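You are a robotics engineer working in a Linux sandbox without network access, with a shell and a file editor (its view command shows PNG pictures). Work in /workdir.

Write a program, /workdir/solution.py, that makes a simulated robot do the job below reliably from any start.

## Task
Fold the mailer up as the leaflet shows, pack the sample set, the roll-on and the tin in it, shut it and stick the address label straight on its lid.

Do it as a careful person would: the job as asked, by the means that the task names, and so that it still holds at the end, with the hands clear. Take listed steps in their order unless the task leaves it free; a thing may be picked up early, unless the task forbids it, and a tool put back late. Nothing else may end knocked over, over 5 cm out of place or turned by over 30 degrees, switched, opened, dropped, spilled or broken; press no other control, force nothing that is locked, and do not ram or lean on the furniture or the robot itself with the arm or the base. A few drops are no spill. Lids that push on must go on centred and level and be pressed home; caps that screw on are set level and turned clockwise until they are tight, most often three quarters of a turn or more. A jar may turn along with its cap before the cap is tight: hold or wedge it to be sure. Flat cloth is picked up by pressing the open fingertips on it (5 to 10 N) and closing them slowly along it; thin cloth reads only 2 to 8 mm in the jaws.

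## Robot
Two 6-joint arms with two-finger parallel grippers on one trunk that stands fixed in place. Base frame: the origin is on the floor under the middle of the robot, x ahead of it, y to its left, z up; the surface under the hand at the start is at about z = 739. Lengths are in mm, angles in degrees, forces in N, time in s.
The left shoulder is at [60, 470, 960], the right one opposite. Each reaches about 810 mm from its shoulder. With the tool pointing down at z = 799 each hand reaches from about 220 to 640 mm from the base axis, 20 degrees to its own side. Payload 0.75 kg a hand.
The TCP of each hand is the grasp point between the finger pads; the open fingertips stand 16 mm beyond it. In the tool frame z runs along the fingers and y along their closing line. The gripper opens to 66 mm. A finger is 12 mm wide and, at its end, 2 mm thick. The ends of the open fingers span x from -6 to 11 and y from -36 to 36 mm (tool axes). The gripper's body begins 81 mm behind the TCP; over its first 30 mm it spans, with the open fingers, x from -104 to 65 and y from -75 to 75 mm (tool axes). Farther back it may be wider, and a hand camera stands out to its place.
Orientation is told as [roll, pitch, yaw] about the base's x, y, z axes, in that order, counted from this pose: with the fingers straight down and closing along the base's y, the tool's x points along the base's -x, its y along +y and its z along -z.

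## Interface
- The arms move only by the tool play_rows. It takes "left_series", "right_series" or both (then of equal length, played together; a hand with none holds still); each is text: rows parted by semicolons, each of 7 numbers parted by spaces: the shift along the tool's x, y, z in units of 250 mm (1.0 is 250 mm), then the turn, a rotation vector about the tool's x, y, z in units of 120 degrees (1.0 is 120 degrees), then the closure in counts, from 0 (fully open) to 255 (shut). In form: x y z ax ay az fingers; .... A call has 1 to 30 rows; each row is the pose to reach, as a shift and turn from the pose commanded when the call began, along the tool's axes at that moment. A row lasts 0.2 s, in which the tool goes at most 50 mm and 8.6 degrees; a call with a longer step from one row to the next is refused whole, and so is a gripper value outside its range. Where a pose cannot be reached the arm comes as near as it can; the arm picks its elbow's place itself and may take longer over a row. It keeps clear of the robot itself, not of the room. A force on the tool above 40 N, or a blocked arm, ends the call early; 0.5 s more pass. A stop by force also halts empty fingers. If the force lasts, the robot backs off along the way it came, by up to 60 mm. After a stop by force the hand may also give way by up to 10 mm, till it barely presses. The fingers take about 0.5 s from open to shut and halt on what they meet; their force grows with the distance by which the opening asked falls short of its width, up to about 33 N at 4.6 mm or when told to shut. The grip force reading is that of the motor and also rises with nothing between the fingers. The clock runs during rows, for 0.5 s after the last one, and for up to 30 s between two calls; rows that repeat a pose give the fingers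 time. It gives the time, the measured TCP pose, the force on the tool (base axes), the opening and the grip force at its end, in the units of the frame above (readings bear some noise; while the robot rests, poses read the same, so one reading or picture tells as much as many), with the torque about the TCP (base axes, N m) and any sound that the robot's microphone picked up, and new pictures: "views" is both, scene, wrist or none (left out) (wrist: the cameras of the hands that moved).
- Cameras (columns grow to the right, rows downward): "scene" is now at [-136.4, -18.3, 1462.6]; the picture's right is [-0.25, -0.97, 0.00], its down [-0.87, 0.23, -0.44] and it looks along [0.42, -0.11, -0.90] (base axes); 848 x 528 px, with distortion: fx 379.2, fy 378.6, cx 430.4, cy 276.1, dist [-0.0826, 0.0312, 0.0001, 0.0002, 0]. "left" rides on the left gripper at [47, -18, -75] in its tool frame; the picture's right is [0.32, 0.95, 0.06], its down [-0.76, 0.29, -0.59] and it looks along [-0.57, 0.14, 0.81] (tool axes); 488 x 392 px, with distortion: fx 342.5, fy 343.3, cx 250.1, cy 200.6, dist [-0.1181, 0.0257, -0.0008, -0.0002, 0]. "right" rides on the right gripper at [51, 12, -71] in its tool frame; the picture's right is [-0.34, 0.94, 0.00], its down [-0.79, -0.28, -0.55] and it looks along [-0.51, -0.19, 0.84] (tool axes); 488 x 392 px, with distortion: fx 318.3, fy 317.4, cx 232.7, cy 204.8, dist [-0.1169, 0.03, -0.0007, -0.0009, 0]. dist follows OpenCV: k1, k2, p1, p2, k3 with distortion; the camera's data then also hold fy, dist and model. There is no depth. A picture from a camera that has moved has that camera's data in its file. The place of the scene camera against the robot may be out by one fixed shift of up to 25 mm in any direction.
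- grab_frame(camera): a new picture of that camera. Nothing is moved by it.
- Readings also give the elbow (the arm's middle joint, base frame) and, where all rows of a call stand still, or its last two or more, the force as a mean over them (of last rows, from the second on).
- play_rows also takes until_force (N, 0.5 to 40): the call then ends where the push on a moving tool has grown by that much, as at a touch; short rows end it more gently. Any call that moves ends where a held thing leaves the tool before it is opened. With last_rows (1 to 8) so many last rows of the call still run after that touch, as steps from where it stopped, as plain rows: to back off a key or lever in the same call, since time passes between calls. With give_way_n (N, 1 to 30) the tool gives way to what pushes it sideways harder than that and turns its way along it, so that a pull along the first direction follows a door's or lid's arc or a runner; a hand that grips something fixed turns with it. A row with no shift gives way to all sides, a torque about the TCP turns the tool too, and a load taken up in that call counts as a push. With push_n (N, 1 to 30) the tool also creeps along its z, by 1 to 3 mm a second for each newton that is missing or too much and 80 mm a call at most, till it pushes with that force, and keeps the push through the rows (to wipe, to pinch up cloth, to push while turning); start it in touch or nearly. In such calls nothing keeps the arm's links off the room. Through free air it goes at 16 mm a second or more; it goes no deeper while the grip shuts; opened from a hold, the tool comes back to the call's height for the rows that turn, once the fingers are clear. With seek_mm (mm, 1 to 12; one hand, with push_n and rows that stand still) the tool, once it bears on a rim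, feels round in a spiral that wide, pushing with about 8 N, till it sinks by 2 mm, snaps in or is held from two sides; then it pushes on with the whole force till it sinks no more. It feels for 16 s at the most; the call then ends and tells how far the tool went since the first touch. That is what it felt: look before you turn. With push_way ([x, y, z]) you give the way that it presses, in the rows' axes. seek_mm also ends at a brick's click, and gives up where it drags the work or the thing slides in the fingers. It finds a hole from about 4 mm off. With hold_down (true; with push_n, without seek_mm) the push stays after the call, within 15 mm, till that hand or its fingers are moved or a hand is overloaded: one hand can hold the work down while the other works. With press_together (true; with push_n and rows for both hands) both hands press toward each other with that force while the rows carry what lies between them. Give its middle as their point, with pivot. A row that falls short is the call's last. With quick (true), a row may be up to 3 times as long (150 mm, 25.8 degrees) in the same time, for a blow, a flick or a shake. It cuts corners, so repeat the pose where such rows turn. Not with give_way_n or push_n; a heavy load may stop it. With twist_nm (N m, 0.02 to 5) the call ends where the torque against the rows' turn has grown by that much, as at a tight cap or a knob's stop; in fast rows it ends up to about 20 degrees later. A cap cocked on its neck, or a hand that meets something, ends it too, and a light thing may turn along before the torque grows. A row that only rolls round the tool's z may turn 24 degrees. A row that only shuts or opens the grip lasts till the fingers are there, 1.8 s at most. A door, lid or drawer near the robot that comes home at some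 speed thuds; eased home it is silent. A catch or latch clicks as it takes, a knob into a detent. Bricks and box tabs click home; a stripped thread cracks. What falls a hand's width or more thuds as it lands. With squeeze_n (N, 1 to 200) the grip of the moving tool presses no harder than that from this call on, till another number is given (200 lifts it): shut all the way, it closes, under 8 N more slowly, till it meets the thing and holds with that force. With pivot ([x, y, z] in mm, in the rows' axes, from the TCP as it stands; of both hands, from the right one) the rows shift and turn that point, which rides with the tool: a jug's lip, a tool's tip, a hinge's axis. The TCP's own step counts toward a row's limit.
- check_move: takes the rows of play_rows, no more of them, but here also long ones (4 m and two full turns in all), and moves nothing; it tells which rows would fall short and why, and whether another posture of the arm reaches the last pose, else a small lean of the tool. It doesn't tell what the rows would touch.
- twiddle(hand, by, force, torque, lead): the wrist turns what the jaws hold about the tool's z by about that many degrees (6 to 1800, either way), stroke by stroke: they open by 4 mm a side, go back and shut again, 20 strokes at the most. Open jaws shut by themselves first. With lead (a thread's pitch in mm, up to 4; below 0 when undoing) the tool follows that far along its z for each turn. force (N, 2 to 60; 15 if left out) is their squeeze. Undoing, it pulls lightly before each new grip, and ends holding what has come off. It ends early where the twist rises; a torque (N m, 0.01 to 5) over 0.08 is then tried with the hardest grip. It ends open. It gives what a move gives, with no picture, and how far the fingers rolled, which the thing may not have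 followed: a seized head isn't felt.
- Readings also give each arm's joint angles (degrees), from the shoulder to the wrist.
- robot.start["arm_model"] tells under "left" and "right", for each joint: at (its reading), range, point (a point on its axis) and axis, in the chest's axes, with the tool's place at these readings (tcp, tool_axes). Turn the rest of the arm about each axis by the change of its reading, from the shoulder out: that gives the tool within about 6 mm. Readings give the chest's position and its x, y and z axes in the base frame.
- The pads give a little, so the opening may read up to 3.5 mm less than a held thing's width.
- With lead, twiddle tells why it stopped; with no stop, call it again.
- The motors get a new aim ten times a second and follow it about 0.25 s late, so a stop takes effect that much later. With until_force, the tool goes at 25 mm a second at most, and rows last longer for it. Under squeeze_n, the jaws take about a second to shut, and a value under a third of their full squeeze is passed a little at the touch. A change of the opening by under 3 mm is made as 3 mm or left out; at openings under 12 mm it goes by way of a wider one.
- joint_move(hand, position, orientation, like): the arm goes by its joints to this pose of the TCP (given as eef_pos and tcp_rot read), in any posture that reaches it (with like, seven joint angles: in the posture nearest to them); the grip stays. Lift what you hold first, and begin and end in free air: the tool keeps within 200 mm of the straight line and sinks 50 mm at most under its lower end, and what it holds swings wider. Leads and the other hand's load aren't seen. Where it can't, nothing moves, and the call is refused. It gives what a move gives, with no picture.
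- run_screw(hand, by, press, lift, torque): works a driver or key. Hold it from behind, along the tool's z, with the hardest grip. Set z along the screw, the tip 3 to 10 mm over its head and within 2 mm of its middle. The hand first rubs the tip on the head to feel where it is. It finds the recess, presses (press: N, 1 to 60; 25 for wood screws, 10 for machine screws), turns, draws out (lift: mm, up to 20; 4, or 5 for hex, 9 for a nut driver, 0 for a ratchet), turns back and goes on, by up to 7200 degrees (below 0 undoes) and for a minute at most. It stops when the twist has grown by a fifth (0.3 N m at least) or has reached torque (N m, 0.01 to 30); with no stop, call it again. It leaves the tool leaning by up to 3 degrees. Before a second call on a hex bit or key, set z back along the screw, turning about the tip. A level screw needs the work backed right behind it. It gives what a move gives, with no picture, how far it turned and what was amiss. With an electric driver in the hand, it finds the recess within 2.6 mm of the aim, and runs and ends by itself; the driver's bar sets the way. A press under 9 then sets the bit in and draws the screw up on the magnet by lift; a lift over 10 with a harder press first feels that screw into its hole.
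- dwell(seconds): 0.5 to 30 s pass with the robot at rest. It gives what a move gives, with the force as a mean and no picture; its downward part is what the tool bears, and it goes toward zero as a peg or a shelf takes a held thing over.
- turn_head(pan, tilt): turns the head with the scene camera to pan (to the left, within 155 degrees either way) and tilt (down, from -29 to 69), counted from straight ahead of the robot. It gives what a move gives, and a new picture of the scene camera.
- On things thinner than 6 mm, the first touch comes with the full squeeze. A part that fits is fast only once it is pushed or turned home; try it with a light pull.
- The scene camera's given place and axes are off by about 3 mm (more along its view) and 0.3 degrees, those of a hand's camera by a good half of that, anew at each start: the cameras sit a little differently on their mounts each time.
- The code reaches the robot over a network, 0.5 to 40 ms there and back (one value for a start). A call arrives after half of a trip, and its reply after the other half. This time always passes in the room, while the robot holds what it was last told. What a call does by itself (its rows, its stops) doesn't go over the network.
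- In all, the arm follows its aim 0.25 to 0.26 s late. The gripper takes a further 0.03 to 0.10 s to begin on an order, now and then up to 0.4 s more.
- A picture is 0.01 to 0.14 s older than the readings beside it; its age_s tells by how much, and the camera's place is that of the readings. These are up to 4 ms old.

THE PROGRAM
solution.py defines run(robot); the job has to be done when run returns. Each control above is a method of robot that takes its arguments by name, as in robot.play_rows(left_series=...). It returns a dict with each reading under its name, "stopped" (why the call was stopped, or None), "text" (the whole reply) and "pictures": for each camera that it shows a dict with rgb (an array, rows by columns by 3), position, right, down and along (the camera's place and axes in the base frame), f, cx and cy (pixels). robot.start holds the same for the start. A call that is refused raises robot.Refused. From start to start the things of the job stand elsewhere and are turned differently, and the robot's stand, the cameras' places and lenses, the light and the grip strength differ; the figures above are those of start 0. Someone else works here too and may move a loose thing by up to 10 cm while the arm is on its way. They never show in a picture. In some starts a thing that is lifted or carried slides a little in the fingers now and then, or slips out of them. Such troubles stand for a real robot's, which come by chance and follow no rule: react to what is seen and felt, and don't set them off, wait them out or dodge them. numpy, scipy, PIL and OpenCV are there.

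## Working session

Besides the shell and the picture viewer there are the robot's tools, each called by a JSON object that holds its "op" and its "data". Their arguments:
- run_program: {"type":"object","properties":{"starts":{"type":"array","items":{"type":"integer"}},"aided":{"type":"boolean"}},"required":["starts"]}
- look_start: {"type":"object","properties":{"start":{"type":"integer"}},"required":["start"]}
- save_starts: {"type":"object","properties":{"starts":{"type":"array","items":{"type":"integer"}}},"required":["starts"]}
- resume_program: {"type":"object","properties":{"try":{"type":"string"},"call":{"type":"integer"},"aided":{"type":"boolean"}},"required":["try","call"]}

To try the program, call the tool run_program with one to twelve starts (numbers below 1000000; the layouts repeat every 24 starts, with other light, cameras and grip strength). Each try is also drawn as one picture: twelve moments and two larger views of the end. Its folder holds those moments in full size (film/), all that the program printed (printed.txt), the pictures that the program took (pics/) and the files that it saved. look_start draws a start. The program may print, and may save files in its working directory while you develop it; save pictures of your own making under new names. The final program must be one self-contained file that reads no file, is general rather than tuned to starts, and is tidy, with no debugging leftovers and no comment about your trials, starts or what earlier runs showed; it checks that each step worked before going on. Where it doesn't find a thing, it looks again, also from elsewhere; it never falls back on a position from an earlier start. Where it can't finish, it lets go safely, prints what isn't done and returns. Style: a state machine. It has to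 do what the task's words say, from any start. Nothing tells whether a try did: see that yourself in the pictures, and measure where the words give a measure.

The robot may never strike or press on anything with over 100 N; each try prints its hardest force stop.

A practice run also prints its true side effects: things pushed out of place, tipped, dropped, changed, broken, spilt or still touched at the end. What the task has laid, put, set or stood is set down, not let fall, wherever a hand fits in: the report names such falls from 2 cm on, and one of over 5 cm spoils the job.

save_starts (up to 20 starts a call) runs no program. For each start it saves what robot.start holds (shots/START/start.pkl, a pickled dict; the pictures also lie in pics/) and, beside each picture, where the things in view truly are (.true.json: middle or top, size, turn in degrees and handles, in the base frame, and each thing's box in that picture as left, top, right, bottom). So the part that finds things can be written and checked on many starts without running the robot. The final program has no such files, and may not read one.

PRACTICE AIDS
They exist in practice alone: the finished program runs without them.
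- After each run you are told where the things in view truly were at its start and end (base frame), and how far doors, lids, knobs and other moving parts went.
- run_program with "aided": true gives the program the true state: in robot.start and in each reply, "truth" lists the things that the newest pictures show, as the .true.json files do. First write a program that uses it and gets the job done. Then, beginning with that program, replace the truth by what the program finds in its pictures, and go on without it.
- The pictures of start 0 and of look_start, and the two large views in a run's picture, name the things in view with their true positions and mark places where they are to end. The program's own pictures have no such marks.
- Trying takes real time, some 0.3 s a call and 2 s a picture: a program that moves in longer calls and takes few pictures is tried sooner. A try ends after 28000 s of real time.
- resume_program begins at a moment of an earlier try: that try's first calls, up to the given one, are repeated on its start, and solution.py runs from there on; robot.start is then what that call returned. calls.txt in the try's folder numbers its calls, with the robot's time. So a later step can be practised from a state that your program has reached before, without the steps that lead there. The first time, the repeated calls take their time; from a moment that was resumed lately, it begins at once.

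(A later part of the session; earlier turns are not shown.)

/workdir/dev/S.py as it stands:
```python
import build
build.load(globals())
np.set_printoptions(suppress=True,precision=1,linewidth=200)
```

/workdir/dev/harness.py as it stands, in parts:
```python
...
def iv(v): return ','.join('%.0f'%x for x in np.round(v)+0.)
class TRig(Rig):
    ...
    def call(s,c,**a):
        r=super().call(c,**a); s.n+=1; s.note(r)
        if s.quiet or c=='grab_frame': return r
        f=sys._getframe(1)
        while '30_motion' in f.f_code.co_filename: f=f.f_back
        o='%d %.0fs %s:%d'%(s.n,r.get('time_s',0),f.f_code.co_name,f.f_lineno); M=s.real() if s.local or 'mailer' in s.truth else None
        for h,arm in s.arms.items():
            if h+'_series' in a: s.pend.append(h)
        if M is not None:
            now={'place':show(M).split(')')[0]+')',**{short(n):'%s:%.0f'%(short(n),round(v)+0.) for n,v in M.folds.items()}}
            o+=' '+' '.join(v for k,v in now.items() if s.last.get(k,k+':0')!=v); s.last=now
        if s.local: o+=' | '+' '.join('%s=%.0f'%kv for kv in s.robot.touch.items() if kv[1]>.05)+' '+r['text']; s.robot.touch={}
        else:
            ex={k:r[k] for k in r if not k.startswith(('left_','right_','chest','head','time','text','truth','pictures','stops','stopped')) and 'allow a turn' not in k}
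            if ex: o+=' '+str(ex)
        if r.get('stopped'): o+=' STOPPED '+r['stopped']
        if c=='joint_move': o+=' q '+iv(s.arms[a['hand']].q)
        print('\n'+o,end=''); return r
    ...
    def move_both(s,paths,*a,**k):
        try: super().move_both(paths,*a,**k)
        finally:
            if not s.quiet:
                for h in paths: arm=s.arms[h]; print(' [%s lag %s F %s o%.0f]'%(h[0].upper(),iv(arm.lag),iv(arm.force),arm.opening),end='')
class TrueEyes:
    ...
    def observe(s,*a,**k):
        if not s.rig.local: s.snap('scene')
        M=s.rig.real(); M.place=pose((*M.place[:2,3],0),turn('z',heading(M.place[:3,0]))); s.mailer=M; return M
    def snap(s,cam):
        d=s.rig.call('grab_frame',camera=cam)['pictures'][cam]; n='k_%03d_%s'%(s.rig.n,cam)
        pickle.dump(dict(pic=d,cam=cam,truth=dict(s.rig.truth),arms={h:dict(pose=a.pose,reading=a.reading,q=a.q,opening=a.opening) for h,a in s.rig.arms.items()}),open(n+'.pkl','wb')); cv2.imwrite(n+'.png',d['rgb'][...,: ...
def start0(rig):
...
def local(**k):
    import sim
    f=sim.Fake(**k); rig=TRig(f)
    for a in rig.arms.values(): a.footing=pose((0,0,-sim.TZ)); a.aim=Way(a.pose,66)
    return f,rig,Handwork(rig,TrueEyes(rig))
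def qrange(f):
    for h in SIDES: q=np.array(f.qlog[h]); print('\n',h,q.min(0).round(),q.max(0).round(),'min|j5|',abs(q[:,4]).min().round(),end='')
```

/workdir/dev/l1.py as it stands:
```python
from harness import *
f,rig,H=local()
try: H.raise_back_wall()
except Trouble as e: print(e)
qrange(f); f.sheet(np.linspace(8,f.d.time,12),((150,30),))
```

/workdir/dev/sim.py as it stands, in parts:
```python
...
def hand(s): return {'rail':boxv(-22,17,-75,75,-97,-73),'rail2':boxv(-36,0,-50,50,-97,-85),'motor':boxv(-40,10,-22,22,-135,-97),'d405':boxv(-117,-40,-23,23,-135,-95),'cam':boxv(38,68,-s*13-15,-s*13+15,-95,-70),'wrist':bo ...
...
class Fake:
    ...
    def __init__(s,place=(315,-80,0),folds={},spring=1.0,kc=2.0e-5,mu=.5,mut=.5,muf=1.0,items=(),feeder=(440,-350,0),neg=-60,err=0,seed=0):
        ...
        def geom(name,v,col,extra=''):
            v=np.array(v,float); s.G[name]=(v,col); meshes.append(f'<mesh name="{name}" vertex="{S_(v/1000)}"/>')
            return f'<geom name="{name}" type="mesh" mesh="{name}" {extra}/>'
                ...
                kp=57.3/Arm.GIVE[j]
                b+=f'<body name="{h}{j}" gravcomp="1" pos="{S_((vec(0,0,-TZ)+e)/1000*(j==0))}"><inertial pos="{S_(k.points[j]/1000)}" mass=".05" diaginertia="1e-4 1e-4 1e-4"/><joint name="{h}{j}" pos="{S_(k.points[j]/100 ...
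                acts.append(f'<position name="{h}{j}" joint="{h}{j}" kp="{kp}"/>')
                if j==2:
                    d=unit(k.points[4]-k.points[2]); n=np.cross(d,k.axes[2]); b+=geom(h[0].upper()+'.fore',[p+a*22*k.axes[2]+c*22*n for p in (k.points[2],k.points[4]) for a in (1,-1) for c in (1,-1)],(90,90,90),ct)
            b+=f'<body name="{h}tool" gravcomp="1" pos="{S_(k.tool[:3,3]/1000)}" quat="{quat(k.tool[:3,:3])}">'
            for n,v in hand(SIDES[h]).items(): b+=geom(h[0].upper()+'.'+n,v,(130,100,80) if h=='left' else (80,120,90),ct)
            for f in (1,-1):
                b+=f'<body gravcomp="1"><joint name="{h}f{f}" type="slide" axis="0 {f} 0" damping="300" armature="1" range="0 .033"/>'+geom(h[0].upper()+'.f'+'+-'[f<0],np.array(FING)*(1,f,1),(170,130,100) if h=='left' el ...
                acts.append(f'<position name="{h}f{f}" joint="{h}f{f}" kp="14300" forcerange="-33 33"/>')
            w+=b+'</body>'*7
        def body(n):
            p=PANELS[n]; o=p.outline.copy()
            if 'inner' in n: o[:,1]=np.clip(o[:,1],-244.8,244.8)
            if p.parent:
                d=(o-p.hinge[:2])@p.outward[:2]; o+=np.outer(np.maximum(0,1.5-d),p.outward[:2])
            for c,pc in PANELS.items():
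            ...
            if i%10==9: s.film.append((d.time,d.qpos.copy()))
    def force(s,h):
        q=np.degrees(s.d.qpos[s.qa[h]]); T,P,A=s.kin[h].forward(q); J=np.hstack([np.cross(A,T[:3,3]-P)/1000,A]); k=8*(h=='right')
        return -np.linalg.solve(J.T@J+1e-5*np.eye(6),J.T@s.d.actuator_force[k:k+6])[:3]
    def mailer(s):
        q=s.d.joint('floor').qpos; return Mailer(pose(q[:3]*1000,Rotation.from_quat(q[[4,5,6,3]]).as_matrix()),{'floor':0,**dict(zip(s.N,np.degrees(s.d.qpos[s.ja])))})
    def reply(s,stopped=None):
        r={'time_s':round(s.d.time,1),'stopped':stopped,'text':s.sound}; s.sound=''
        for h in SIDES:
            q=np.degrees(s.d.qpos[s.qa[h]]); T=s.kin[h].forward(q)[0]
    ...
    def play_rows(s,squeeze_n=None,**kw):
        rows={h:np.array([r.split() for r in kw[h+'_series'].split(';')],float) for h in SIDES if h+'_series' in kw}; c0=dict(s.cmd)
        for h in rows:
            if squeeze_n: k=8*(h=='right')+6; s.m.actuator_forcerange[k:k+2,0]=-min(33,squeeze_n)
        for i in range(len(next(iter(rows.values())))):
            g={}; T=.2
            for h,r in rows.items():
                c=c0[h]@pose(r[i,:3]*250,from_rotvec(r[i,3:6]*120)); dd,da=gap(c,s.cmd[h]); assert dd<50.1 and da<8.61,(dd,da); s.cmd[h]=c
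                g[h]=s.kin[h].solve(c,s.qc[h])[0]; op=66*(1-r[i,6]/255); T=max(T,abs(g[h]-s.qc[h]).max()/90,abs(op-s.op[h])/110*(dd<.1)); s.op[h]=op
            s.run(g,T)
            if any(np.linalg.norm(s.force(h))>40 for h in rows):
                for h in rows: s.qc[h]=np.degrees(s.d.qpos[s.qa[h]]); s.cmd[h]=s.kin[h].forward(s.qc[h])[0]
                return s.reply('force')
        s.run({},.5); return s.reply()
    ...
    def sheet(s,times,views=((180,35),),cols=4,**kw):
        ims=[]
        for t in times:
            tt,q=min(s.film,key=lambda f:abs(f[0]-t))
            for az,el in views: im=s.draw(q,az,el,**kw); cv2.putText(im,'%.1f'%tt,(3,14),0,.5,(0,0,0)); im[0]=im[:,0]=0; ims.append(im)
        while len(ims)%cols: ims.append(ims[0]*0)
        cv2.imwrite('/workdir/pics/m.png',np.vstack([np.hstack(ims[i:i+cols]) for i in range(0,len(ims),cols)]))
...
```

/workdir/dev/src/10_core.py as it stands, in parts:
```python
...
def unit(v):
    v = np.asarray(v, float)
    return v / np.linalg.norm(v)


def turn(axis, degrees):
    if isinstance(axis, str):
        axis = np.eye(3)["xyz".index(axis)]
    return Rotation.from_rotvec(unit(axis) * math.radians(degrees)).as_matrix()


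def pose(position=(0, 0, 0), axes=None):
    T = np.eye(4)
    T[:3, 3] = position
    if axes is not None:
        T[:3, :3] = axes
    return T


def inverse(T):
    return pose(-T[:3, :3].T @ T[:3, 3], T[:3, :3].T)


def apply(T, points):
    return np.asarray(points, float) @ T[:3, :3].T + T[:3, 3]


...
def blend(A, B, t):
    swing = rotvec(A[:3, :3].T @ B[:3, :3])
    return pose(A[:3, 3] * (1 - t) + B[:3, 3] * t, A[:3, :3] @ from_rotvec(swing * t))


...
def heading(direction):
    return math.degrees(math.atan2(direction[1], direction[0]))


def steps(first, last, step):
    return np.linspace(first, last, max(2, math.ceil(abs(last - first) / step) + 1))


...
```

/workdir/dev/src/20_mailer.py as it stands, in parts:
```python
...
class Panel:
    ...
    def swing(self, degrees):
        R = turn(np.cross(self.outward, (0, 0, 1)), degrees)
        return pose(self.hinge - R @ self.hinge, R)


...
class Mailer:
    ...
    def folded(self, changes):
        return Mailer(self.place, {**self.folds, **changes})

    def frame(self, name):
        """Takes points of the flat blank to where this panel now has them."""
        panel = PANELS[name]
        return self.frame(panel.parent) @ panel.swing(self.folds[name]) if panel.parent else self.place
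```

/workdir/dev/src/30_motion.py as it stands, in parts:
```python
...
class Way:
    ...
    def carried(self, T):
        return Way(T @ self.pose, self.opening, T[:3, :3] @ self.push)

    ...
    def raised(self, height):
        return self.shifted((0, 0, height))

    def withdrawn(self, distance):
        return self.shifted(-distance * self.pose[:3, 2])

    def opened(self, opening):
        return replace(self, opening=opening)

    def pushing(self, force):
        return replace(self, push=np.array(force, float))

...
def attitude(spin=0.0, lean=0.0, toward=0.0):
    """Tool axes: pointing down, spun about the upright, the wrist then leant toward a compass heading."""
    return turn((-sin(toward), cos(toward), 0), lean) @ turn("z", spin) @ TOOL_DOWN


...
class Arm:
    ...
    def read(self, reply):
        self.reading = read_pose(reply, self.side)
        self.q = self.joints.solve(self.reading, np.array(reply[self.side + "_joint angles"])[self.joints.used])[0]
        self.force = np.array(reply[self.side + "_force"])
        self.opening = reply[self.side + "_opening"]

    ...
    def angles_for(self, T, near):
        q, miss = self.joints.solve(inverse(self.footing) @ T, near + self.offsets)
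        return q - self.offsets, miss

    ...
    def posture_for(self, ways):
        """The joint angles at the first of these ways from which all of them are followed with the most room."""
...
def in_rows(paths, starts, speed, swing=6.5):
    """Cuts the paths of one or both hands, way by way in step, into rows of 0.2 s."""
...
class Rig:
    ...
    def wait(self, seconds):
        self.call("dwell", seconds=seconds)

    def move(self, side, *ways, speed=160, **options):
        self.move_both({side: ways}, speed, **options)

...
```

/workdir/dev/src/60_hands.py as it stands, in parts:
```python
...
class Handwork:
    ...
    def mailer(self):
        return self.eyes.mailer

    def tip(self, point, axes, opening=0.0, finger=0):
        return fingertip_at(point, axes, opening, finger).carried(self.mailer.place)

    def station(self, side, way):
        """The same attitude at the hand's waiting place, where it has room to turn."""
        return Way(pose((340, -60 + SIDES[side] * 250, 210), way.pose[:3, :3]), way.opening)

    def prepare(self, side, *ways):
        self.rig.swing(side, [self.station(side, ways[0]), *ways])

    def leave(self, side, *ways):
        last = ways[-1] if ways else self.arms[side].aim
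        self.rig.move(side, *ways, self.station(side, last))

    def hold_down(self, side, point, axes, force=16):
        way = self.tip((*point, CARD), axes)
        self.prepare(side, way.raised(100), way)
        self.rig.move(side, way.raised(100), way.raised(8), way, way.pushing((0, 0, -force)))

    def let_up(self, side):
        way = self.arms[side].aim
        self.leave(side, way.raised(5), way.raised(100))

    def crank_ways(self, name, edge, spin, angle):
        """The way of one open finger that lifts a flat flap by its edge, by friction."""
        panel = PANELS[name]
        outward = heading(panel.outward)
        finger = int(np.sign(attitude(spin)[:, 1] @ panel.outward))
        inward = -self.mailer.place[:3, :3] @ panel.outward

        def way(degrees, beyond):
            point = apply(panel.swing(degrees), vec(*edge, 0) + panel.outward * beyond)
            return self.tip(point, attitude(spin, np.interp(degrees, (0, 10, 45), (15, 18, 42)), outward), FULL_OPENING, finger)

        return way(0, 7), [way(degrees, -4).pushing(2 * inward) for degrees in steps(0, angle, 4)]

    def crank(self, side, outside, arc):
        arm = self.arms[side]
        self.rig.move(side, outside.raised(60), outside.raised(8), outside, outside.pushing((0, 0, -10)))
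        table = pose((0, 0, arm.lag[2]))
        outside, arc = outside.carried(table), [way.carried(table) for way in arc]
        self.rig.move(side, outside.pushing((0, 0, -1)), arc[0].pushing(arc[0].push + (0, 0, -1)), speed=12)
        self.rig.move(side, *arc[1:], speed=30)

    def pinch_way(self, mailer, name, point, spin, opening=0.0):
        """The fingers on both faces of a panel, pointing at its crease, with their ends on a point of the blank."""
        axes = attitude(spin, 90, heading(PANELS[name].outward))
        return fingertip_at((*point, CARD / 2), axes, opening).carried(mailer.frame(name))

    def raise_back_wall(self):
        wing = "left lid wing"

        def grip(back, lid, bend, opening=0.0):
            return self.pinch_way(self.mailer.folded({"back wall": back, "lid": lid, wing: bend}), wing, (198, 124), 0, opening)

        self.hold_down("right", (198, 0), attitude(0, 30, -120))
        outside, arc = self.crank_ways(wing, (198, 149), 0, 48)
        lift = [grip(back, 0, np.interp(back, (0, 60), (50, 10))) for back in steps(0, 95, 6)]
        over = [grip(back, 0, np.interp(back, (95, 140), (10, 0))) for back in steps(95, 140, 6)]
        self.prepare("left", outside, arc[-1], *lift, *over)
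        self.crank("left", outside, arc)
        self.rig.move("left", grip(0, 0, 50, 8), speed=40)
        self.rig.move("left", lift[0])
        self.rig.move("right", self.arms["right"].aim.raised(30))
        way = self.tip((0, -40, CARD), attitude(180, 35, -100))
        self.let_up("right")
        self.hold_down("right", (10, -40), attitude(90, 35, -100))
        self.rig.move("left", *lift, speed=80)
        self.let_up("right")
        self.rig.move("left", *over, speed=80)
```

View /workdir/pics/m.png

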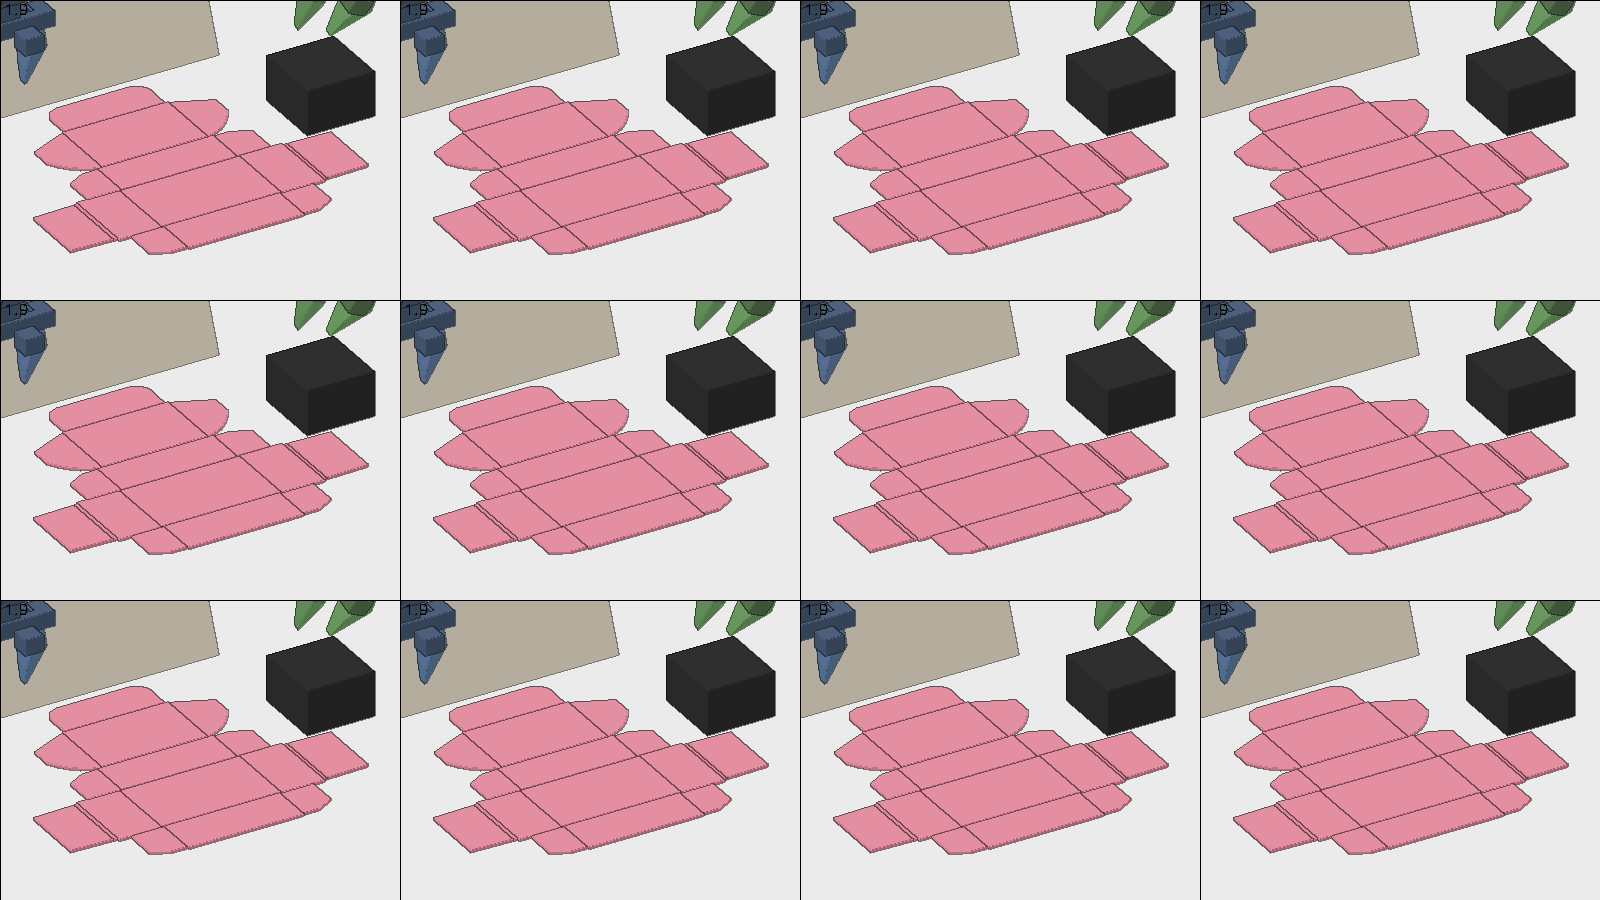

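```bash
cd /workdir/dev; sed -i 's/return -np.linalg.solve(J.T@J+1e-5\*np.eye(6),J.T@s.d.actuator_force\[k:k+6\])\[:3\]/return np.linalg.solve(J.T@J+1e-4*np.eye(6),J.T@s.d.qfrc_constraint[s.qa[h]])[:3]/' sim.py
sed -i "s/while '30_motion' in f.f_code.co_filename: f=f.f_back/while '30_motion' in f.f_code.co_filename or 'harness' in f.f_code.co_filename: f=f.f_back/" harness.py; python3 l1.py
```

```text
1 2s prepare:23 (315 -80 -0 y-0.0 t0) |   q 18,-15,133,30,43,-1
2 5s hold_down:32 (316 -79 0 y0.1 t0) | R.f-:lid=21  [R lag 0,1,2 F -2,-3,27 o-2]the left arm has no posture for [267.  60.  91.]

 left [40.  5. 95.  0. 80. 40.] [40.  5. 95.  0. 80. 40.] min|j5| 80.0
 right [ 18. -16.  78.   0.  26.  -1.] [ 40.  50. 133.  30.  80.  40.] min|j5| 26.0
```

```bash
cd /workdir/dev; cat >> harness.py <<'E'
def qs(arm,ways,seed=(0,50,0),every=1):
    import copy
    a=copy.copy(arm); a.joints=copy.copy(arm.joints); a.joints.range=arm.joints.range.copy(); a.joints.range[[3,5]]=(-999,999); q=vec(45,35,85,*seed); o=[]
    for i,w in enumerate(ways):
        q,m=a.angles_for(w.pose,q)
        if i%every==0 or i==len(ways)-1: o.append(iv(q)+('!%.0f'%m if m>1 else ''))
    print(arm.side,'  '.join(o))
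E
cat > l0.py <<'E'
from harness import *
f,rig,H=local()
wing = "left lid wing"
for spin in (0,180):
  def grip(back, lid, bend, opening=0.0): return H.pinch_way(H.mailer.folded({"back wall": back, "lid": lid, wing: bend}), wing, (198, 124), spin, opening)
  outside, arc = H.crank_ways(wing, (198, 149), spin, 48)
  qs(rig.arms['left'],[outside]+arc[::3]+[grip(back, 0, np.interp(back, (0, 60,95,140), (50, 10,10,0))) for back in steps(0, 140, 10)],seed=(0,50,-spin*.7),every=2)
E
python3 l0.py
```

```text
left 39,64,41,13,65,35  39,62,43,17,63,33  35,54,60,38,51,14  34,56,63,47,47,5  33,44,89,91,34,-52  33,41,101,121,48,-100  32,43,105,124,66,-124  36,39,116,132,70,-152  40,39,123,138,78,-178  43,42,126,136,83,-201  45,46,127,135,85,-225
left 39,64,42,13,65,-145  39,62,44,17,63,-147  35,54,60,38,51,-166  34,56,63,47,47,-176  34,44,89,91,34,-232  33,41,101,121,48,-280  32,43,105,124,66,-304  36,39,115,132,70,-332  40,39,123,138,78,-358  43,42,126,136,83,-381  45,46,127,135,85,-405
```

```bash
cd /workdir/dev; python3 - <<'E'
p='src/60_hands.py'; s=open(p).read()
s=s[:s.index("    def raise_back_wall")]+'''    def slide_blank(self, goal):
        """Slides the flat blank over the table with a fingertip of each hand."""
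        start = self.mailer.place
        holds = {"left": self.tip((95, 85, CARD), attitude(0, 40, 110)), "right": self.tip((95, -70, CARD), attitude(0, 22, -110))}
        for side, way in holds.items():
            self.prepare(side, way)
        self.rig.move_both({side: [way.raised(100), way.raised(10), way.raised(2), way.pushing((0, 0, -7))]
                            for side, way in holds.items()})
        stages = [blend(start, goal, t) @ inverse(start) for t in np.linspace(0, 1, 7)[1:]]
        self.rig.move_both({side: [way.carried(T).pushing((0, 0, -7)) for T in stages] for side, way in holds.items()}, speed=50)
        self.rig.move_both({side: [way.carried(stages[-1]).raised(height) for height in (5, 100)] for side, way in holds.items()})
        self.rig.move_both({side: [self.station(side, arm.aim)] for side, arm in self.arms.items()})

    def raise_back_wall(self):
        wing = "left lid wing"

        def grip(back, lid, bend, opening=0.0):
            return self.pinch_way(self.mailer.folded({"back wall": back, "lid": lid, wing: bend}), wing, (198, 124), 0, opening)

        self.hold_down("right", (198, 0), attitude(0, 30, -120))
        outside, arc = self.crank_ways(wing, (198, 149), 0, 48)
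        lift = [grip(back, 0, np.interp(back, (0, 60), (50, 10))) for back in steps(0, 90, 6)]
        self.prepare("left", outside, arc[-1], *lift)
        self.crank("left", outside, arc)
        self.rig.move("left", grip(0, 0, 50, 8), speed=40)
        self.rig.move("left", lift[0])
        self.let_up("right")
        self.hold_down("right", (10, -40), attitude(-100, 25, -150))
        self.rig.move("left", *lift[:6], speed=80)
        self.eyes.snap('scene')
        self.rig.move("left", *lift[6:], speed=80)
        self.eyes.snap('scene')
        self.let_up("right")
        for back in (100, 110, 125, 140, 155, 165):
            self.rig.move("left", grip(back, 90 - back, 10), speed=60)
            self.eyes.snap('scene')
        self.rig.wait(8)
        self.rig.move("left", *[grip(back, np.interp(back,(100,160),(-30,-70)), 10) for back in steps(160, 100, 10)], speed=60)
        self.rig.move("left", self.arms["left"].aim.opened(66))
        self.leave("left", self.arms["left"].aim.withdrawn(60))
        self.eyes.snap('scene')
'''
s=s.replace('''        self.rig.move(side, *arc[1:], speed=30)
''','''        self.rig.move(side, *arc[1:4], speed=30)
        self.rig.move(side, *arc[4:8], speed=30)
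        self.rig.move(side, *arc[8:], speed=30)
''')
open(p,'w').write(s)
p='harness.py'; s=open(p).read()
s=s.replace("""    def snap(s,cam):
""","""    def snap(s,cam):
        if s.rig.local: return
""")
open(p,'w').write(s)
E
cat > l1.py <<'E'
from harness import *
f,rig,H=local(place=(309,-64,-14))
try: H.slide_blank(pose((315,-70,0))); H.eyes.observe(); H.raise_back_wall()
except Trouble as e: print(e)
qrange(f); f.sheet(np.r_[6,20,np.linspace(30,45,6)],((150,30),))
E
python3 l1.py
```

```text
1 2s prepare:23 (309 -64 -0 y-14.0 t0) |   q 30,-1,123,49,44,-17
2 3s prepare:23  |   q 23,-13,129,16,47,27
3 6s slide_blank:72  | L.f+:bw=19 R.f-:bw=27  [L lag 0,0,2 F -1,3,21 o-2] [R lag -1,0,1 F -1,-1,23 o-1]
4 6s slide_blank:75 (310 -63 -0 y-12.9 t0) rbe:1 | L.f+:bw=20 R.f-:bw=32  STOPPED force [L lag 0,0,0 F 19,-19,-2 o-2] [R lag 0,0,0 F -19,-15,35 o-1]the move was stopped: force

 left [ 30.  -2.  83.   0.  25. -22.] [ 45.  49. 123.  64.  80.  40.] min|j5| 25.0
 right [ 22. -14.  95.   0.  14.  27.] [ 42.  31. 129.  25.  80.  47.] min|j5| 14.0
```

View /workdir/pics/m.png

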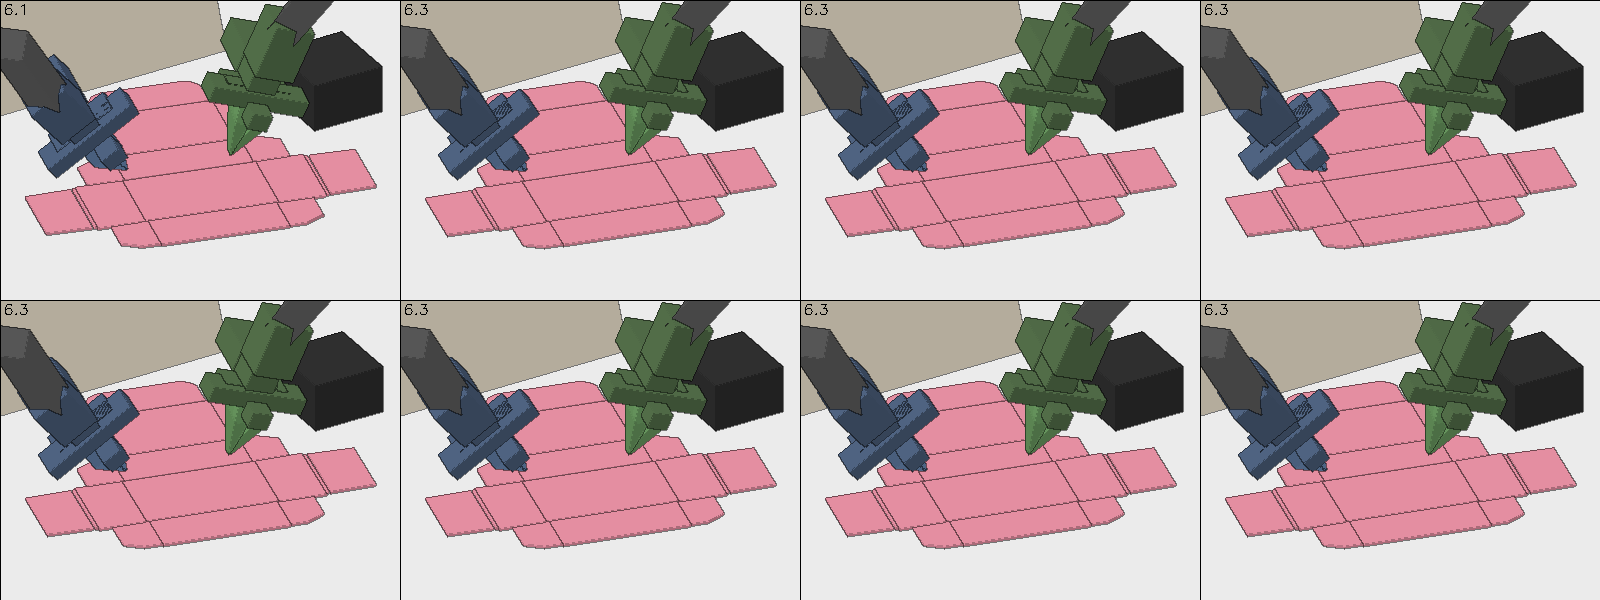

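```bash
cd /workdir/dev; python3 - <<'E'
p='src/60_hands.py'; s=open(p).read()
s=s.replace('''        self.rig.move(side, way.raised(100), way.raised(8), way, way.pushing((0, 0, -force)))
''','''        self.touch_down({side: way}, force)

    def touch_down(self, ways, force):
        """Sets the fingertips down and presses from where they have come to rest."""
        self.rig.move_both({side: [way.raised(90), way.raised(12), way.raised(4), way.raised(1.5), way.raised(1.5).pushing((0, 0, -5))]
                            for side, way in ways.items()})
        self.rig.move_both({side: [Way(self.arms[side].pose, way.opening).pushing((0, 0, -force))] for side, way in ways.items()})
''')
s=s.replace('''        self.rig.move_both({side: [way.raised(100), way.raised(10), way.raised(2), way.pushing((0, 0, -7))]
                            for side, way in holds.items()})
        stages = [blend(start, goal, t) @ inverse(start) for t in np.linspace(0, 1, 7)[1:]]
        self.rig.move_both({side: [way.carried(T).pushing((0, 0, -7)) for T in stages] for side, way in holds.items()}, speed=50)
''','''        self.touch_down(holds, 6)
        stages = [blend(start, goal, t) @ inverse(start) for t in np.linspace(0, 1, 7)]
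        paths = {}
        for side, arm in self.arms.items():
            ways = [arm.aim.carried(T) for T in stages]
            paths[side] = [b.pushing(b.push + 2.5 * unit(b.pose[:3, 3] - a.pose[:3, 3])) for a, b in zip(ways, ways[1:])]
        self.rig.move_both(paths, speed=50)
''')
s=s.replace('''        self.rig.move(side, outside.raised(60), outside.raised(8), outside, outside.pushing((0, 0, -10)))
''','''        self.rig.move(side, outside.raised(60), outside.raised(10), outside.raised(3), outside, outside.pushing((0, 0, -5)))
''')
open(p,'w').write(s)
E
sed -i 's/range="0 .033"/range="0 .033" solreflimit=".003 1"/' sim.py; python3 l1.py
```

```text
1 2s prepare:23 (309 -64 -0 y-14.0 t0) |   q 30,-1,123,49,44,-17
2 3s prepare:23  |   q 23,-13,129,16,47,27
3 6s touch_down:36  | L.f+:bw=12 R.f-:bw=21  [L lag 0,-1,1 F 0,2,16 o-0] [R lag -1,0,0 F -1,0,17 o-0]
4 7s touch_down:38 lbe:1 | L.f+:bw=13 R.f-:bw=13  [L lag 0,0,0 F -1,3,15 o-0] [R lag 0,0,0 F 1,0,16 o-0]
5 9s slide_blank:84 (317 -62 -0 y-5.5 t0) lbe:0 | L.f+:bw=16 R.f-:bw=27  [L lag 3,2,0 F 18,-16,-3 o-0] [R lag -4,0,0 F -17,-11,21 o-0]
6 10s slide_blank:85 (317 -62 -0 y-5.4 t0) | L.f+:bw=6 R.f-:bw=9  [L lag 2,1,1 F 1,1,-12 o-0] [R lag -1,1,1 F 1,0,-10 o-0]
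7 12s slide_blank:86  |   [L lag 0,0,0 F 12,-9,-4 o-0] [R lag 0,0,0 F 13,7,0 o-0]
8 13s prepare:23  |   q 19,-16,134,27,40,8
9 16s touch_down:36 (317 -62 0 y-5.3 t0) | R.f-:lid=13  [R lag 0,1,1 F -1,-1,16 o-0]
10 17s touch_down:38 rlw:1 | R.f-:lid=21  [R lag 0,0,0 F -2,-3,25 o-0]the left arm has no posture for [379.  72. 141.]

 left [ 30.  -7.  83.   0.  15. -27.] [ 47.  49. 128.  79.  80.  40.] min|j5| 15.0
 right [ 19. -17.  80.   0.  14.   7.] [ 42.  49. 134.  30.  80.  47.] min|j5| 14.0
```

```bash
cd /workdir/dev; python3 - <<'E'
p='src/60_hands.py'; s=open(p).read()
s=s.replace("for back in steps(0, 90, 6)]","for back in steps(0, 70, 6)]")
s=s.replace('''        self.let_up("right")
        for back in (100, 110, 125, 140, 155, 165):
            self.rig.move("left", grip(back, 90 - back, 10), speed=60)
            self.eyes.snap('scene')
''','''        for back in (80, 90, 100, 110, 125, 140, 155, 165):
            self.rig.move("left", grip(back, 70 - back, 10), speed=60)
            self.eyes.snap('scene')
            if back == 110: self.let_up("right")
''').replace("(-30,-70)","(-30,-90)")
open(p,'w').write(s)
E
python3 l1.py | tail -n +11 | cut -c1-220
```

```text
10 17s touch_down:38 rlw:1 | R.f-:lid=21  [R lag 0,0,0 F -2,-3,25 o-0]the left arm has no posture for [427.  67. 135.]

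 left [ 30.  -7.  83.   0.  15. -27.] [ 47.  49. 128.  79.  80.  40.] min|j5| 15.0
 right [ 19. -17.  80.   0.  14.   7.] [ 42.  49. 134.  30.  80.  47.] min|j5| 14.0
```

```bash
cd /workdir/dev; cat > l0.py <<'E'
from harness import *
f,rig,H=local(place=(317,-62,-5))
wing = "left lid wing"; spin=0
def grip(back, lid, bend, opening=0.0): return H.pinch_way(H.mailer.folded({"back wall": back, "lid": lid, wing: bend}), wing, (198, 124), spin, opening)
outside, arc = H.crank_ways(wing, (198, 149), spin, 48)
ways=[H.station('left',outside),outside,arc[-1]]+[grip(back, 0, np.interp(back, (0, 60,95,140), (50, 10,10,0))) for back in steps(0, 70, 10)]
a=rig.arms['left']; qs(a,ways); print(a.posture_for(ways))
E
python3 l0.py
```

```text
left 39,5,107,14,61,27  38,70,29,13,73,30!2  33,57,54,46,56,5  32,60,54,45,54,4  32,52,71,61,43,-19  31,47,83,82,39,-47  31,45,91,100,43,-73  30,44,96,111,51,-93  29,44,98,115,60,-107  29,45,99,114,68,-119  30,43,105,118,70,-133Traceback (most recent call last):
  File "/workdir/dev/l0.py", line 7, in <module>
    a=rig.arms['left']; qs(a,ways); print(a.posture_for(ways))
                                          ~~~~~~~~~~~~~^^^^^^
  File "/workdir/dev/src/30_motion.py", line 124, in posture_for
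    raise Trouble(f"the {self.side} arm has no posture for {ways[-1].pose[:3, 3].round()}")
S.Trouble: the left arm has no posture for [427.  68. 135.]
```

```bash
cd /workdir/dev; python3 - <<'E'
p='src/60_hands.py'; s=open(p).read()
s=s.replace("def crank_ways(self, name, edge, spin, angle):","def crank_ways(self, name, edge, spin, angle, rake=0.0):")
s=s.replace('''            return self.tip(point, attitude(spin, np.interp(degrees, (0, 10, 45), (15, 18, 42)), outward), FULL_OPENING, finger)
''','''            axes = attitude(spin, np.interp(degrees, (0, 10, 45), (15, 18, 42)), outward) @ turn("y", -rake * (1 - degrees / angle))
            return self.tip(point, axes, FULL_OPENING, finger)
''').replace("(198, 149), 0, 48)","(198, 149), 0, 48, 8)")
open(p,'w').write(s)
E
python3 l1.py | tail -n +11 | cut -c1-220
```

```text
10 17s touch_down:38 rlw:1 | R.f-:lid=21  [R lag 0,0,0 F -2,-3,25 o-0]
11 18s prepare:23  | R.f-:lid=22  q 41,1,112,10,52,32
12 20s crank:60  | R.f-:lid=22  STOPPED force [L lag 0,0,0 F -35,28,4 o66]the move was stopped: force

 left [ 30.  -7.  58.   0.  15. -27.] [ 47.  49. 128.  79.  80.  40.] min|j5| 15.0
 right [ 19. -17.  80.   0.  14.   7.] [ 42.  49. 134.  30.  80.  47.] min|j5| 14.0
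```

```bash
cd /workdir/dev; python3 - <<'E'
p='sim.py'; s=open(p).read()
a=s.index("    def force(s,h):"); b=s.index("    def mailer(s)")
s=s[:a]+'''    def force(s,h):
        F=np.zeros(3); f=np.zeros(6)
        for ci in range(s.d.ncon):
            c=s.d.contact[ci]
            for g,sg in ((c.geom1,-1),(c.geom2,1)):
                if s.m.geom(g).name.startswith(h[0].upper()+'.'): mujoco.mj_contactForce(s.m,s.d,ci,f); F+=sg*f[:3]@c.frame.reshape(3,3)
        return F
'''+s[b:]
s=s.replace("s.force(h))>40","s.force(h))>33")
open(p,'w').write(s)
E
python3 l1.py | tail -n +11 | cut -c1-220
```

```text
10 17s touch_down:38 rlw:1 | R.f-:lid=21  [R lag 0,0,0 F 0,0,21 o-0]
11 18s prepare:23  | R.f-:lid=22  q 41,1,112,10,52,32
12 22s crank:60  | R.f-:lid=22 L.f+:table=15  [L lag 0,1,1 F -2,1,15 o66]
13 23s crank:63  | L.f+:table=14 R.f-:lid=22 L.f+:llw=4  [L lag 0,5,0 F -2,6,5 o66]
14 24s crank:64 (317 -62 0 y-5.4 t0) llw:10 rlw:0 | L.f+:table=6 L.f+:llw=5 R.f-:lid=22  [L lag 0,5,-2 F -1,4,0 o66]
15 26s crank:65 llw:26 | L.f+:llw=5 R.f-:lid=22  [L lag 1,5,-1 F -2,5,1 o66]
16 27s crank:66 llw:16 | L.f+:llw=5 R.f-:lid=23  [L lag -2,-2,0 F 0,0,0 o66]
17 29s raise_back_wall:100  | R.f-:lid=22  [L lag 0,1,-2 F 0,0,0 o8]
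18 29s raise_back_wall:101  | R.f-:lid=22  [L lag 0,1,-2 F 0,0,0 o-0]
19 33s leave:27 (317 -62 -0 y-5.4 t0) | R.f-:lid=22  [R lag 0,0,0 F 0,0,0 o-0]the right arm has no posture for [ 317. -106.   18.]

 left [ 30.  -7.  43.   0.  15. -27.] [ 47.  63. 128.  79.  80.  40.] min|j5| 15.0
 right [ 19. -18.  79.   0.  14.   7.] [ 42.  49. 135.  30.  80.  47.] min|j5| 14.0
```

```bash
cd /workdir/dev; python3 - <<'E'
p='src/60_hands.py'; s=open(p).read()
a=s.index("    def crank_ways"); b=s.index("    def pinch_way")
s=s[:a]+'''    def flap_finger(self, name, edge, spin, rake=0.0):
        """Gives the ways of the outer open finger at a flap's free edge: by fold, distance beyond the edge and lean."""
        panel = PANELS[name]
        finger = int(np.sign(attitude(spin)[:, 1] @ panel.outward))

        def way(fold, beyond, lean):
            point = apply(panel.swing(fold), vec(*edge, 0) + panel.outward * beyond)
            return self.tip(point, attitude(spin, lean, heading(panel.outward)) @ turn("y", -rake), FULL_OPENING, finger)

        return way

    def crank(self, side, finger):
        """Lifts a flat flap by friction on its edge, far enough that it stays up off the table."""
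        outside = finger(0, 7, 15)
        inward = 2 * unit(finger(0, 0, 15).pose[:3, 3] - outside.pose[:3, 3])
        self.rig.move(side, outside.raised(60), outside.raised(10), outside.raised(3), outside.raised(1).pushing((0, 0, -5)))
        table = 1 + self.arms[side].lag[2]
        self.rig.move(side, outside.raised(table), finger(0, -3, 15).raised(table).pushing(inward), speed=12)
        arc = [finger(fold, -3, 15).raised(table).pushing(inward) for fold in steps(2, 42, 4)]
        self.rig.move(side, *arc[:3], speed=30)
        self.rig.move(side, *arc[3:7], speed=30)
        self.rig.move(side, *arc[7:], speed=30)
        self.rig.move(side, finger(42, 8, 15), finger(25, 12, 25), finger(8, 12, 38))

'''+s[b:]
s=s.replace('''outside, arc = self.crank_ways(wing, (198, 149), 0, 48, 8)''','''finger = self.flap_finger(wing, (198, 149), 0, 6)''')
s=s.replace('''        self.prepare("left", outside, arc[-1], *lift)
        self.crank("left", outside, arc)
''','''        self.prepare("left", finger(0, 7, 15), *lift)
        self.crank("left", finger)
        self.eyes.snap('left')
        self.rig.move("left", finger(4, 6, 40), finger(4, -8, 40), finger(15, -14, 40), finger(32, -20, 40), finger(46, -25, 40), speed=40)
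''').replace("attitude(-100, 25, -150)","attitude(180, 25, -100)")
open(p,'w').write(s)
E
sed -i 's/np.r_\[6,20,np.linspace(30,45,6)\]/np.r_[26,np.linspace(38,55,7)]/' l1.py; python3 l1.py | tail -n +11 | cut -c1-220
```

```text
10 17s touch_down:38 rlw:1 | R.f-:lid=21  [R lag 0,0,0 F 0,0,21 o-0]
11 18s prepare:23  | R.f-:lid=22  q 40,2,111,11,54,30
12 21s crank:59  | R.f-:lid=22 L.f+:table=15  [L lag -1,1,0 F -2,2,15 o66]
13 23s crank:61  | L.f+:table=14 R.f-:lid=22 L.f+:llw=4  [L lag 0,4,0 F -2,5,3 o66]
14 24s crank:63 (317 -62 0 y-5.4 t0) llw:9 rlw:0 | L.f+:table=3 L.f+:llw=4 R.f-:lid=22  [L lag 0,4,-1 F -1,4,0 o66]
15 26s crank:64 llw:25 rlw:1 | L.f+:llw=4 R.f-:lid=22  [L lag 0,4,0 F -1,4,1 o66]
16 27s crank:65 tf:1 lbe:1 llw:40 rlw:0 | L.f+:llw=5 R.f-:lid=22  [L lag 1,4,0 F -1,4,2 o66]
17 28s crank:66 tf:0 lbe:0 llw:14 | L.f+:llw=5 R.f-:lid=23  [L lag 0,0,0 F 0,0,0 o66]
18 31s raise_back_wall:101 llw:43 | R.f-:lid=23 L.f+:llw=2  [L lag 4,6,-2 F 0,1,0 o66]
19 32s raise_back_wall:102 llw:45 | R.f-:lid=23 L.f+:llw=2  [L lag 1,3,-3 F 0,1,-1 o8]
20 33s raise_back_wall:103 (318 -61 0 y-5.5 t0) llw:50 | L.f+:llw=34 L.f-:llw=45 R.f-:lid=31  [L lag 1,0,-1 F 0,1,-1 o3]
21 36s leave:27 (316 -63 0 y-5.6 t0) llw:49 | L.f+:llw=39 L.f-:llw=39 R.f-:lid=23  [R lag 0,0,0 F 0,0,0 o-0]
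22 40s prepare:23 (315 -63 0 y-5.6 t0) llw:50 | L.f+:llw=41 L.f-:llw=40  q 17,-11,128,-153,-52,7
23 43s touch_down:36 (315 -63 -0 y-5.6 t0) | L.f+:llw=39 L.f-:llw=38 R.f+:floor=17  [R lag -1,-1,0 F 0,-2,15 o-0]
24 44s touch_down:38 lid:-1 | L.f+:llw=34 L.f-:llw=33 R.f+:floor=20  [R lag 0,0,0 F 0,0,19 o-0]
25 46s raise_back_wall:106 (315 -62 -0 y-5.4 t0) bw:29 lid:1 llw:30 | L.f+:llw=38 L.f-:llw=36 R.f+:floor=32  [L lag -2,-1,-1 F 0,-2,-1 o3]
26 49s raise_back_wall:108 (315 -62 -0 y-5.3 t0) bw:68 lid:2 llw:10 | L.f+:llw=40 L.f-:llw=42 R.f+:floor=24  [L lag -1,-1,0 F 1,-2,-3 o3]
27 50s raise_back_wall:111 bw:77 lid:-5 | L.f+:llw=41 L.f-:llw=40 R.f+:floor=26  [L lag 0,-1,0 F 1,-4,-2 o3]
28 51s raise_back_wall:111 (313 -61 -0 y-4.0 t0) bw:80 lid:-9 llw:9 rlw:-2 | L.f+:llw=45 L.f-:llw=44 R.f+:floor=26 R.cam:rlw=3  [L lag 3,1,0 F 2,-3,-2 o3]
29 52s raise_back_wall:111 (310 -60 -0 y-2.6 t0) bw:83 lid:-10 rlw:-6 | L.f+:llw=46 L.f-:llw=44 R.f+:floor=26 R.cam:rlw=3 R.cam:lid=4  [L lag 8,4,2 F 5,-4,0 o3]
30 53s raise_back_wall:111 (307 -59 -0 y-1.0 t0) bw:84 lid:-11 llw:8 rlw:-5 | L.f+:llw=46 L.f-:llw=44 R.cam:rlw=5 R.f+:floor=28 R.cam:lid=4  [L lag 12,6,5 F 5,-2,0 o3]
31 56s leave:27 (270 -70 5 y1.7 t5) fw:5 bw:54 lid:12 low:-1 llw:4 rlw:0 | L.f+:llw=44 L.f-:llw=43 R.cam:rlw=1 R.f+:floor=23  [R lag 0,0,0 F 0,0,0 o-0]
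32 56s raise_back_wall:111 (250 -70 0 y3.0 t0) fw:0 bw:56 lid:14 llw:2 | L.f+:llw=35 L.f-:llw=35  [L lag 1,1,1 F 0,0,0 o3]
33 57s raise_back_wall:111 (221 -64 3 y-0.6 t1) bw:43 lid:27 low:1 lfe:1 llw:6 row:-2 rwt:-1 riw:-1 | L.f+:llw=36 L.f-:llw=35  [L lag 3,0,3 F 1,-1,2 o3]
34 58s raise_back_wall:111 (195 -53 6 y-5.0 t3) fw:-1 bw:28 lid:43 low:2 lfe:0 lbe:2 llw:11 | L.f+:llw=37 L.f-:llw=37  [L lag 4,0,4 F 1,-1,3 o3]
35 59s raise_back_wall:111 (184 -49 16 y-6.1 t12) lid:54 | L.f+:llw=35 L.f-:llw=35  [L lag 3,1,3 F 1,-1,2 o3]
36 67s raise_back_wall:114 (180 -46 20 y-7.2 t17) bw:32 low:1 lwt:-1 liw:-1 lbe:1 llw:12 | L.f+:llw=36 L.f-:llw=36 
37 70s raise_back_wall:115 (253 -50 9 y-7.1 t5) fw:2 bw:42 lid:23 low:-2 lwt:0 liw:0 lbe:0 row:-1 rwt:0 riw:0 | L.f+:llw=43 L.f-:llw=42  [L lag 0,1,-2 F 0,0,0 o3]
38 71s raise_back_wall:116 (254 -50 0 y-7.0 t0) fw:0 bw:36 low:0 llw:17 row:0 | L.f+:llw=0  [L lag 0,0,-2 F 0,0,0 o66]
39 73s leave:27  |   [L lag 0,0,0 F 0,0,0 o66]
 left [  17.   -7.   30.    0.   15. -150.] [ 47.  65. 137. 130.  80.  40.] min|j5| 15.0
 right [  17.  -18.   79. -158.  -52.    7.] [ 50.  49. 135.  30.  80.  47.] min|j5| 14.0
```

```bash
cd /workdir/dev; cat > clr.py <<'E'
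from harness import *
import sim, itertools
from scipy.spatial import ConvexHull
def eq(v): return np.unique(ConvexHull(np.array(v,float)).equations.round(4),axis=0)
PARTS={h:{n:(np.array(v,float),eq(v)) for n,v in sim.hand(s).items()} for h,s in SIDES.items()}
FI={f:(np.array(sim.FING,float)*(1,f,1),eq(np.array(sim.FING)*(1,f,1))) for f in (1,-1)}
def psamp(o,st=6):
    g=np.mgrid[o[:,0].min():o[:,0].max():st*2,o[:,1].min():o[:,1].max():st*2].reshape(2,-1).T
    p=[q for q in g if cv2.pointPolygonTest(o.astype(np.float32),tuple(q),False)>0]
    for a,b in zip(o,np.roll(o,-1,0)): p+=list(np.linspace(a,b,int(np.linalg.norm(b-a)/st)+2))
    return np.column_stack([p,np.full(len(p),1.5)])
PS={n:psamp(p.outline) for n,p in PANELS.items()}
DECK=np.array([(x,y,94) for x in (183,160,130,100) for y in range(-400,400,8)],float)
def cloud(M,names=None,skip=()): return np.vstack([apply(M.frame(n),PS[n]) for n in (names or PANELS) if n not in skip])
def hcloud(h,w):
    P=[]
    for v,_ in list(PARTS[h].values())+[(FI[f][0]+(0,f*w.opening/2,0),0) for f in (1,-1)]:
        for a,b in itertools.combinations(v,2): P+=list(np.linspace(a,b,5))
    return apply(w.pose,np.unique(np.round(P),axis=0))
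def dist(h,w,P,fingers=True,tipfree=0):
    p=apply(inverse(w.pose),P); o={}
    for n,(v,e) in PARTS[h].items(): o[n]=min((p@e[:,:3].T+e[:,3]).max(1).min(),apply(w.pose,v)[:,2].min())
    if fingers:
        for f in (1,-1):
            e=FI[f][1]; q=p[p[:,2]<16-tipfree] if tipfree else p
            if len(q): o['f%d'%f]=((q-(0,f*w.opening/2,0))@e[:,:3].T+e[:,3]).max(1).min()
    n=min(o,key=o.get); return round(o[n]),n
def posture(arm,ways):
    try: q=arm.posture_for(ways)
    except Trouble: return None
    Q=[]
    for w in in_rows({'left':ways},{'left':ways[0]},400,20)['left']: q=arm.angles_for(w.pose,q)[0]; Q.append(q)
    Q=np.array(Q); return iv(Q[0])+' > '+iv(Q[-1])+' |j5|%.0f j2 %.0f'%(abs(Q[:,4]).min(),Q[:,1].max())
E
cat > l0.py <<'E'
from clr import *
f,rig,H=local(place=(315,-70,0)); R=[]
names=['back wall','lid','tuck flap','right lid wing','right back ear']
C={A:cloud(H.mailer.folded({'back wall':A}),names) for A in range(70,170,5)}
for pt in ((0,-45),(-20,-60),(0,-88)):
  R=[]
  for spin in range(-180,180,30):
    for lean in (20,30,40):
      for tw in (-90,-115,-140,-165):
        w=H.tip((*pt,3),attitude(spin,lean,tw))
        if dist('right',w,DECK)[0]<12: continue
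        A=next((A for A in C if dist('right',w,C[A])[0]<6),170)-5; R.append((A,spin,lean,tw,w))
  R.sort(key=lambda r:-r[0]); print(pt)
  for r in R[:6]: print(r[:4],posture(rig.arms['right'],[H.station('right',r[4]),r[4].raised(90),r[4]]))
E
python3 l0.py
```

```text
(0, -45)
(110, -90, 40, -165) 39,-21,143,142,-25,-21 > 69,33,122,88,-31,64 |j5|25 j2 33
(110, 90, 40, -165) 39,-21,143,-38,25,-21 > 69,33,122,-92,31,64 |j5|25 j2 33
(105, -120, 40, -140) None
(105, -90, 40, -140) None
(105, -60, 40, -140) None
(105, 60, 40, -140) None
(-20, -60)
(110, -90, 30, -165) 36,-18,136,162,-35,-41 > 67,29,123,109,-25,42 |j5|25 j2 29
(110, -60, 30, -165) 36,-18,136,162,-35,-71 > 67,29,123,109,-25,12 |j5|25 j2 29
(110, 60, 30, -165) 36,-18,136,-18,35,-11 > 67,29,123,-71,25,72 |j5|25 j2 29
(110, 90, 30, -165) 36,-18,136,-18,35,-41 > 67,29,123,-71,25,42 |j5|25 j2 29
(105, -90, 30, -140) None
(105, -60, 30, -140) None
(0, -88)
(110, -120, 40, -140) 23,-22,144,-150,-22,-61 > 56,28,138,-156,26,-29 |j5|5 j2 28
(110, -90, 40, -165) 39,-21,143,142,-25,-21 > 66,30,131,76,-31,75 |j5|25 j2 30
(110, -30, 40, -140) None
(110, 90, 40, -165) 39,-21,143,-38,25,-21 > 66,30,131,-104,31,75 |j5|25 j2 30
(105, -90, 40, -140) 23,-22,144,-150,-22,-92 > 56,28,138,-156,26,-59 |j5|5 j2 28
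(105, -60, 40, -140) 23,-22,144,-150,-22,-122 > 56,28,138,-156,26,-89 |j5|5 j2 28
```

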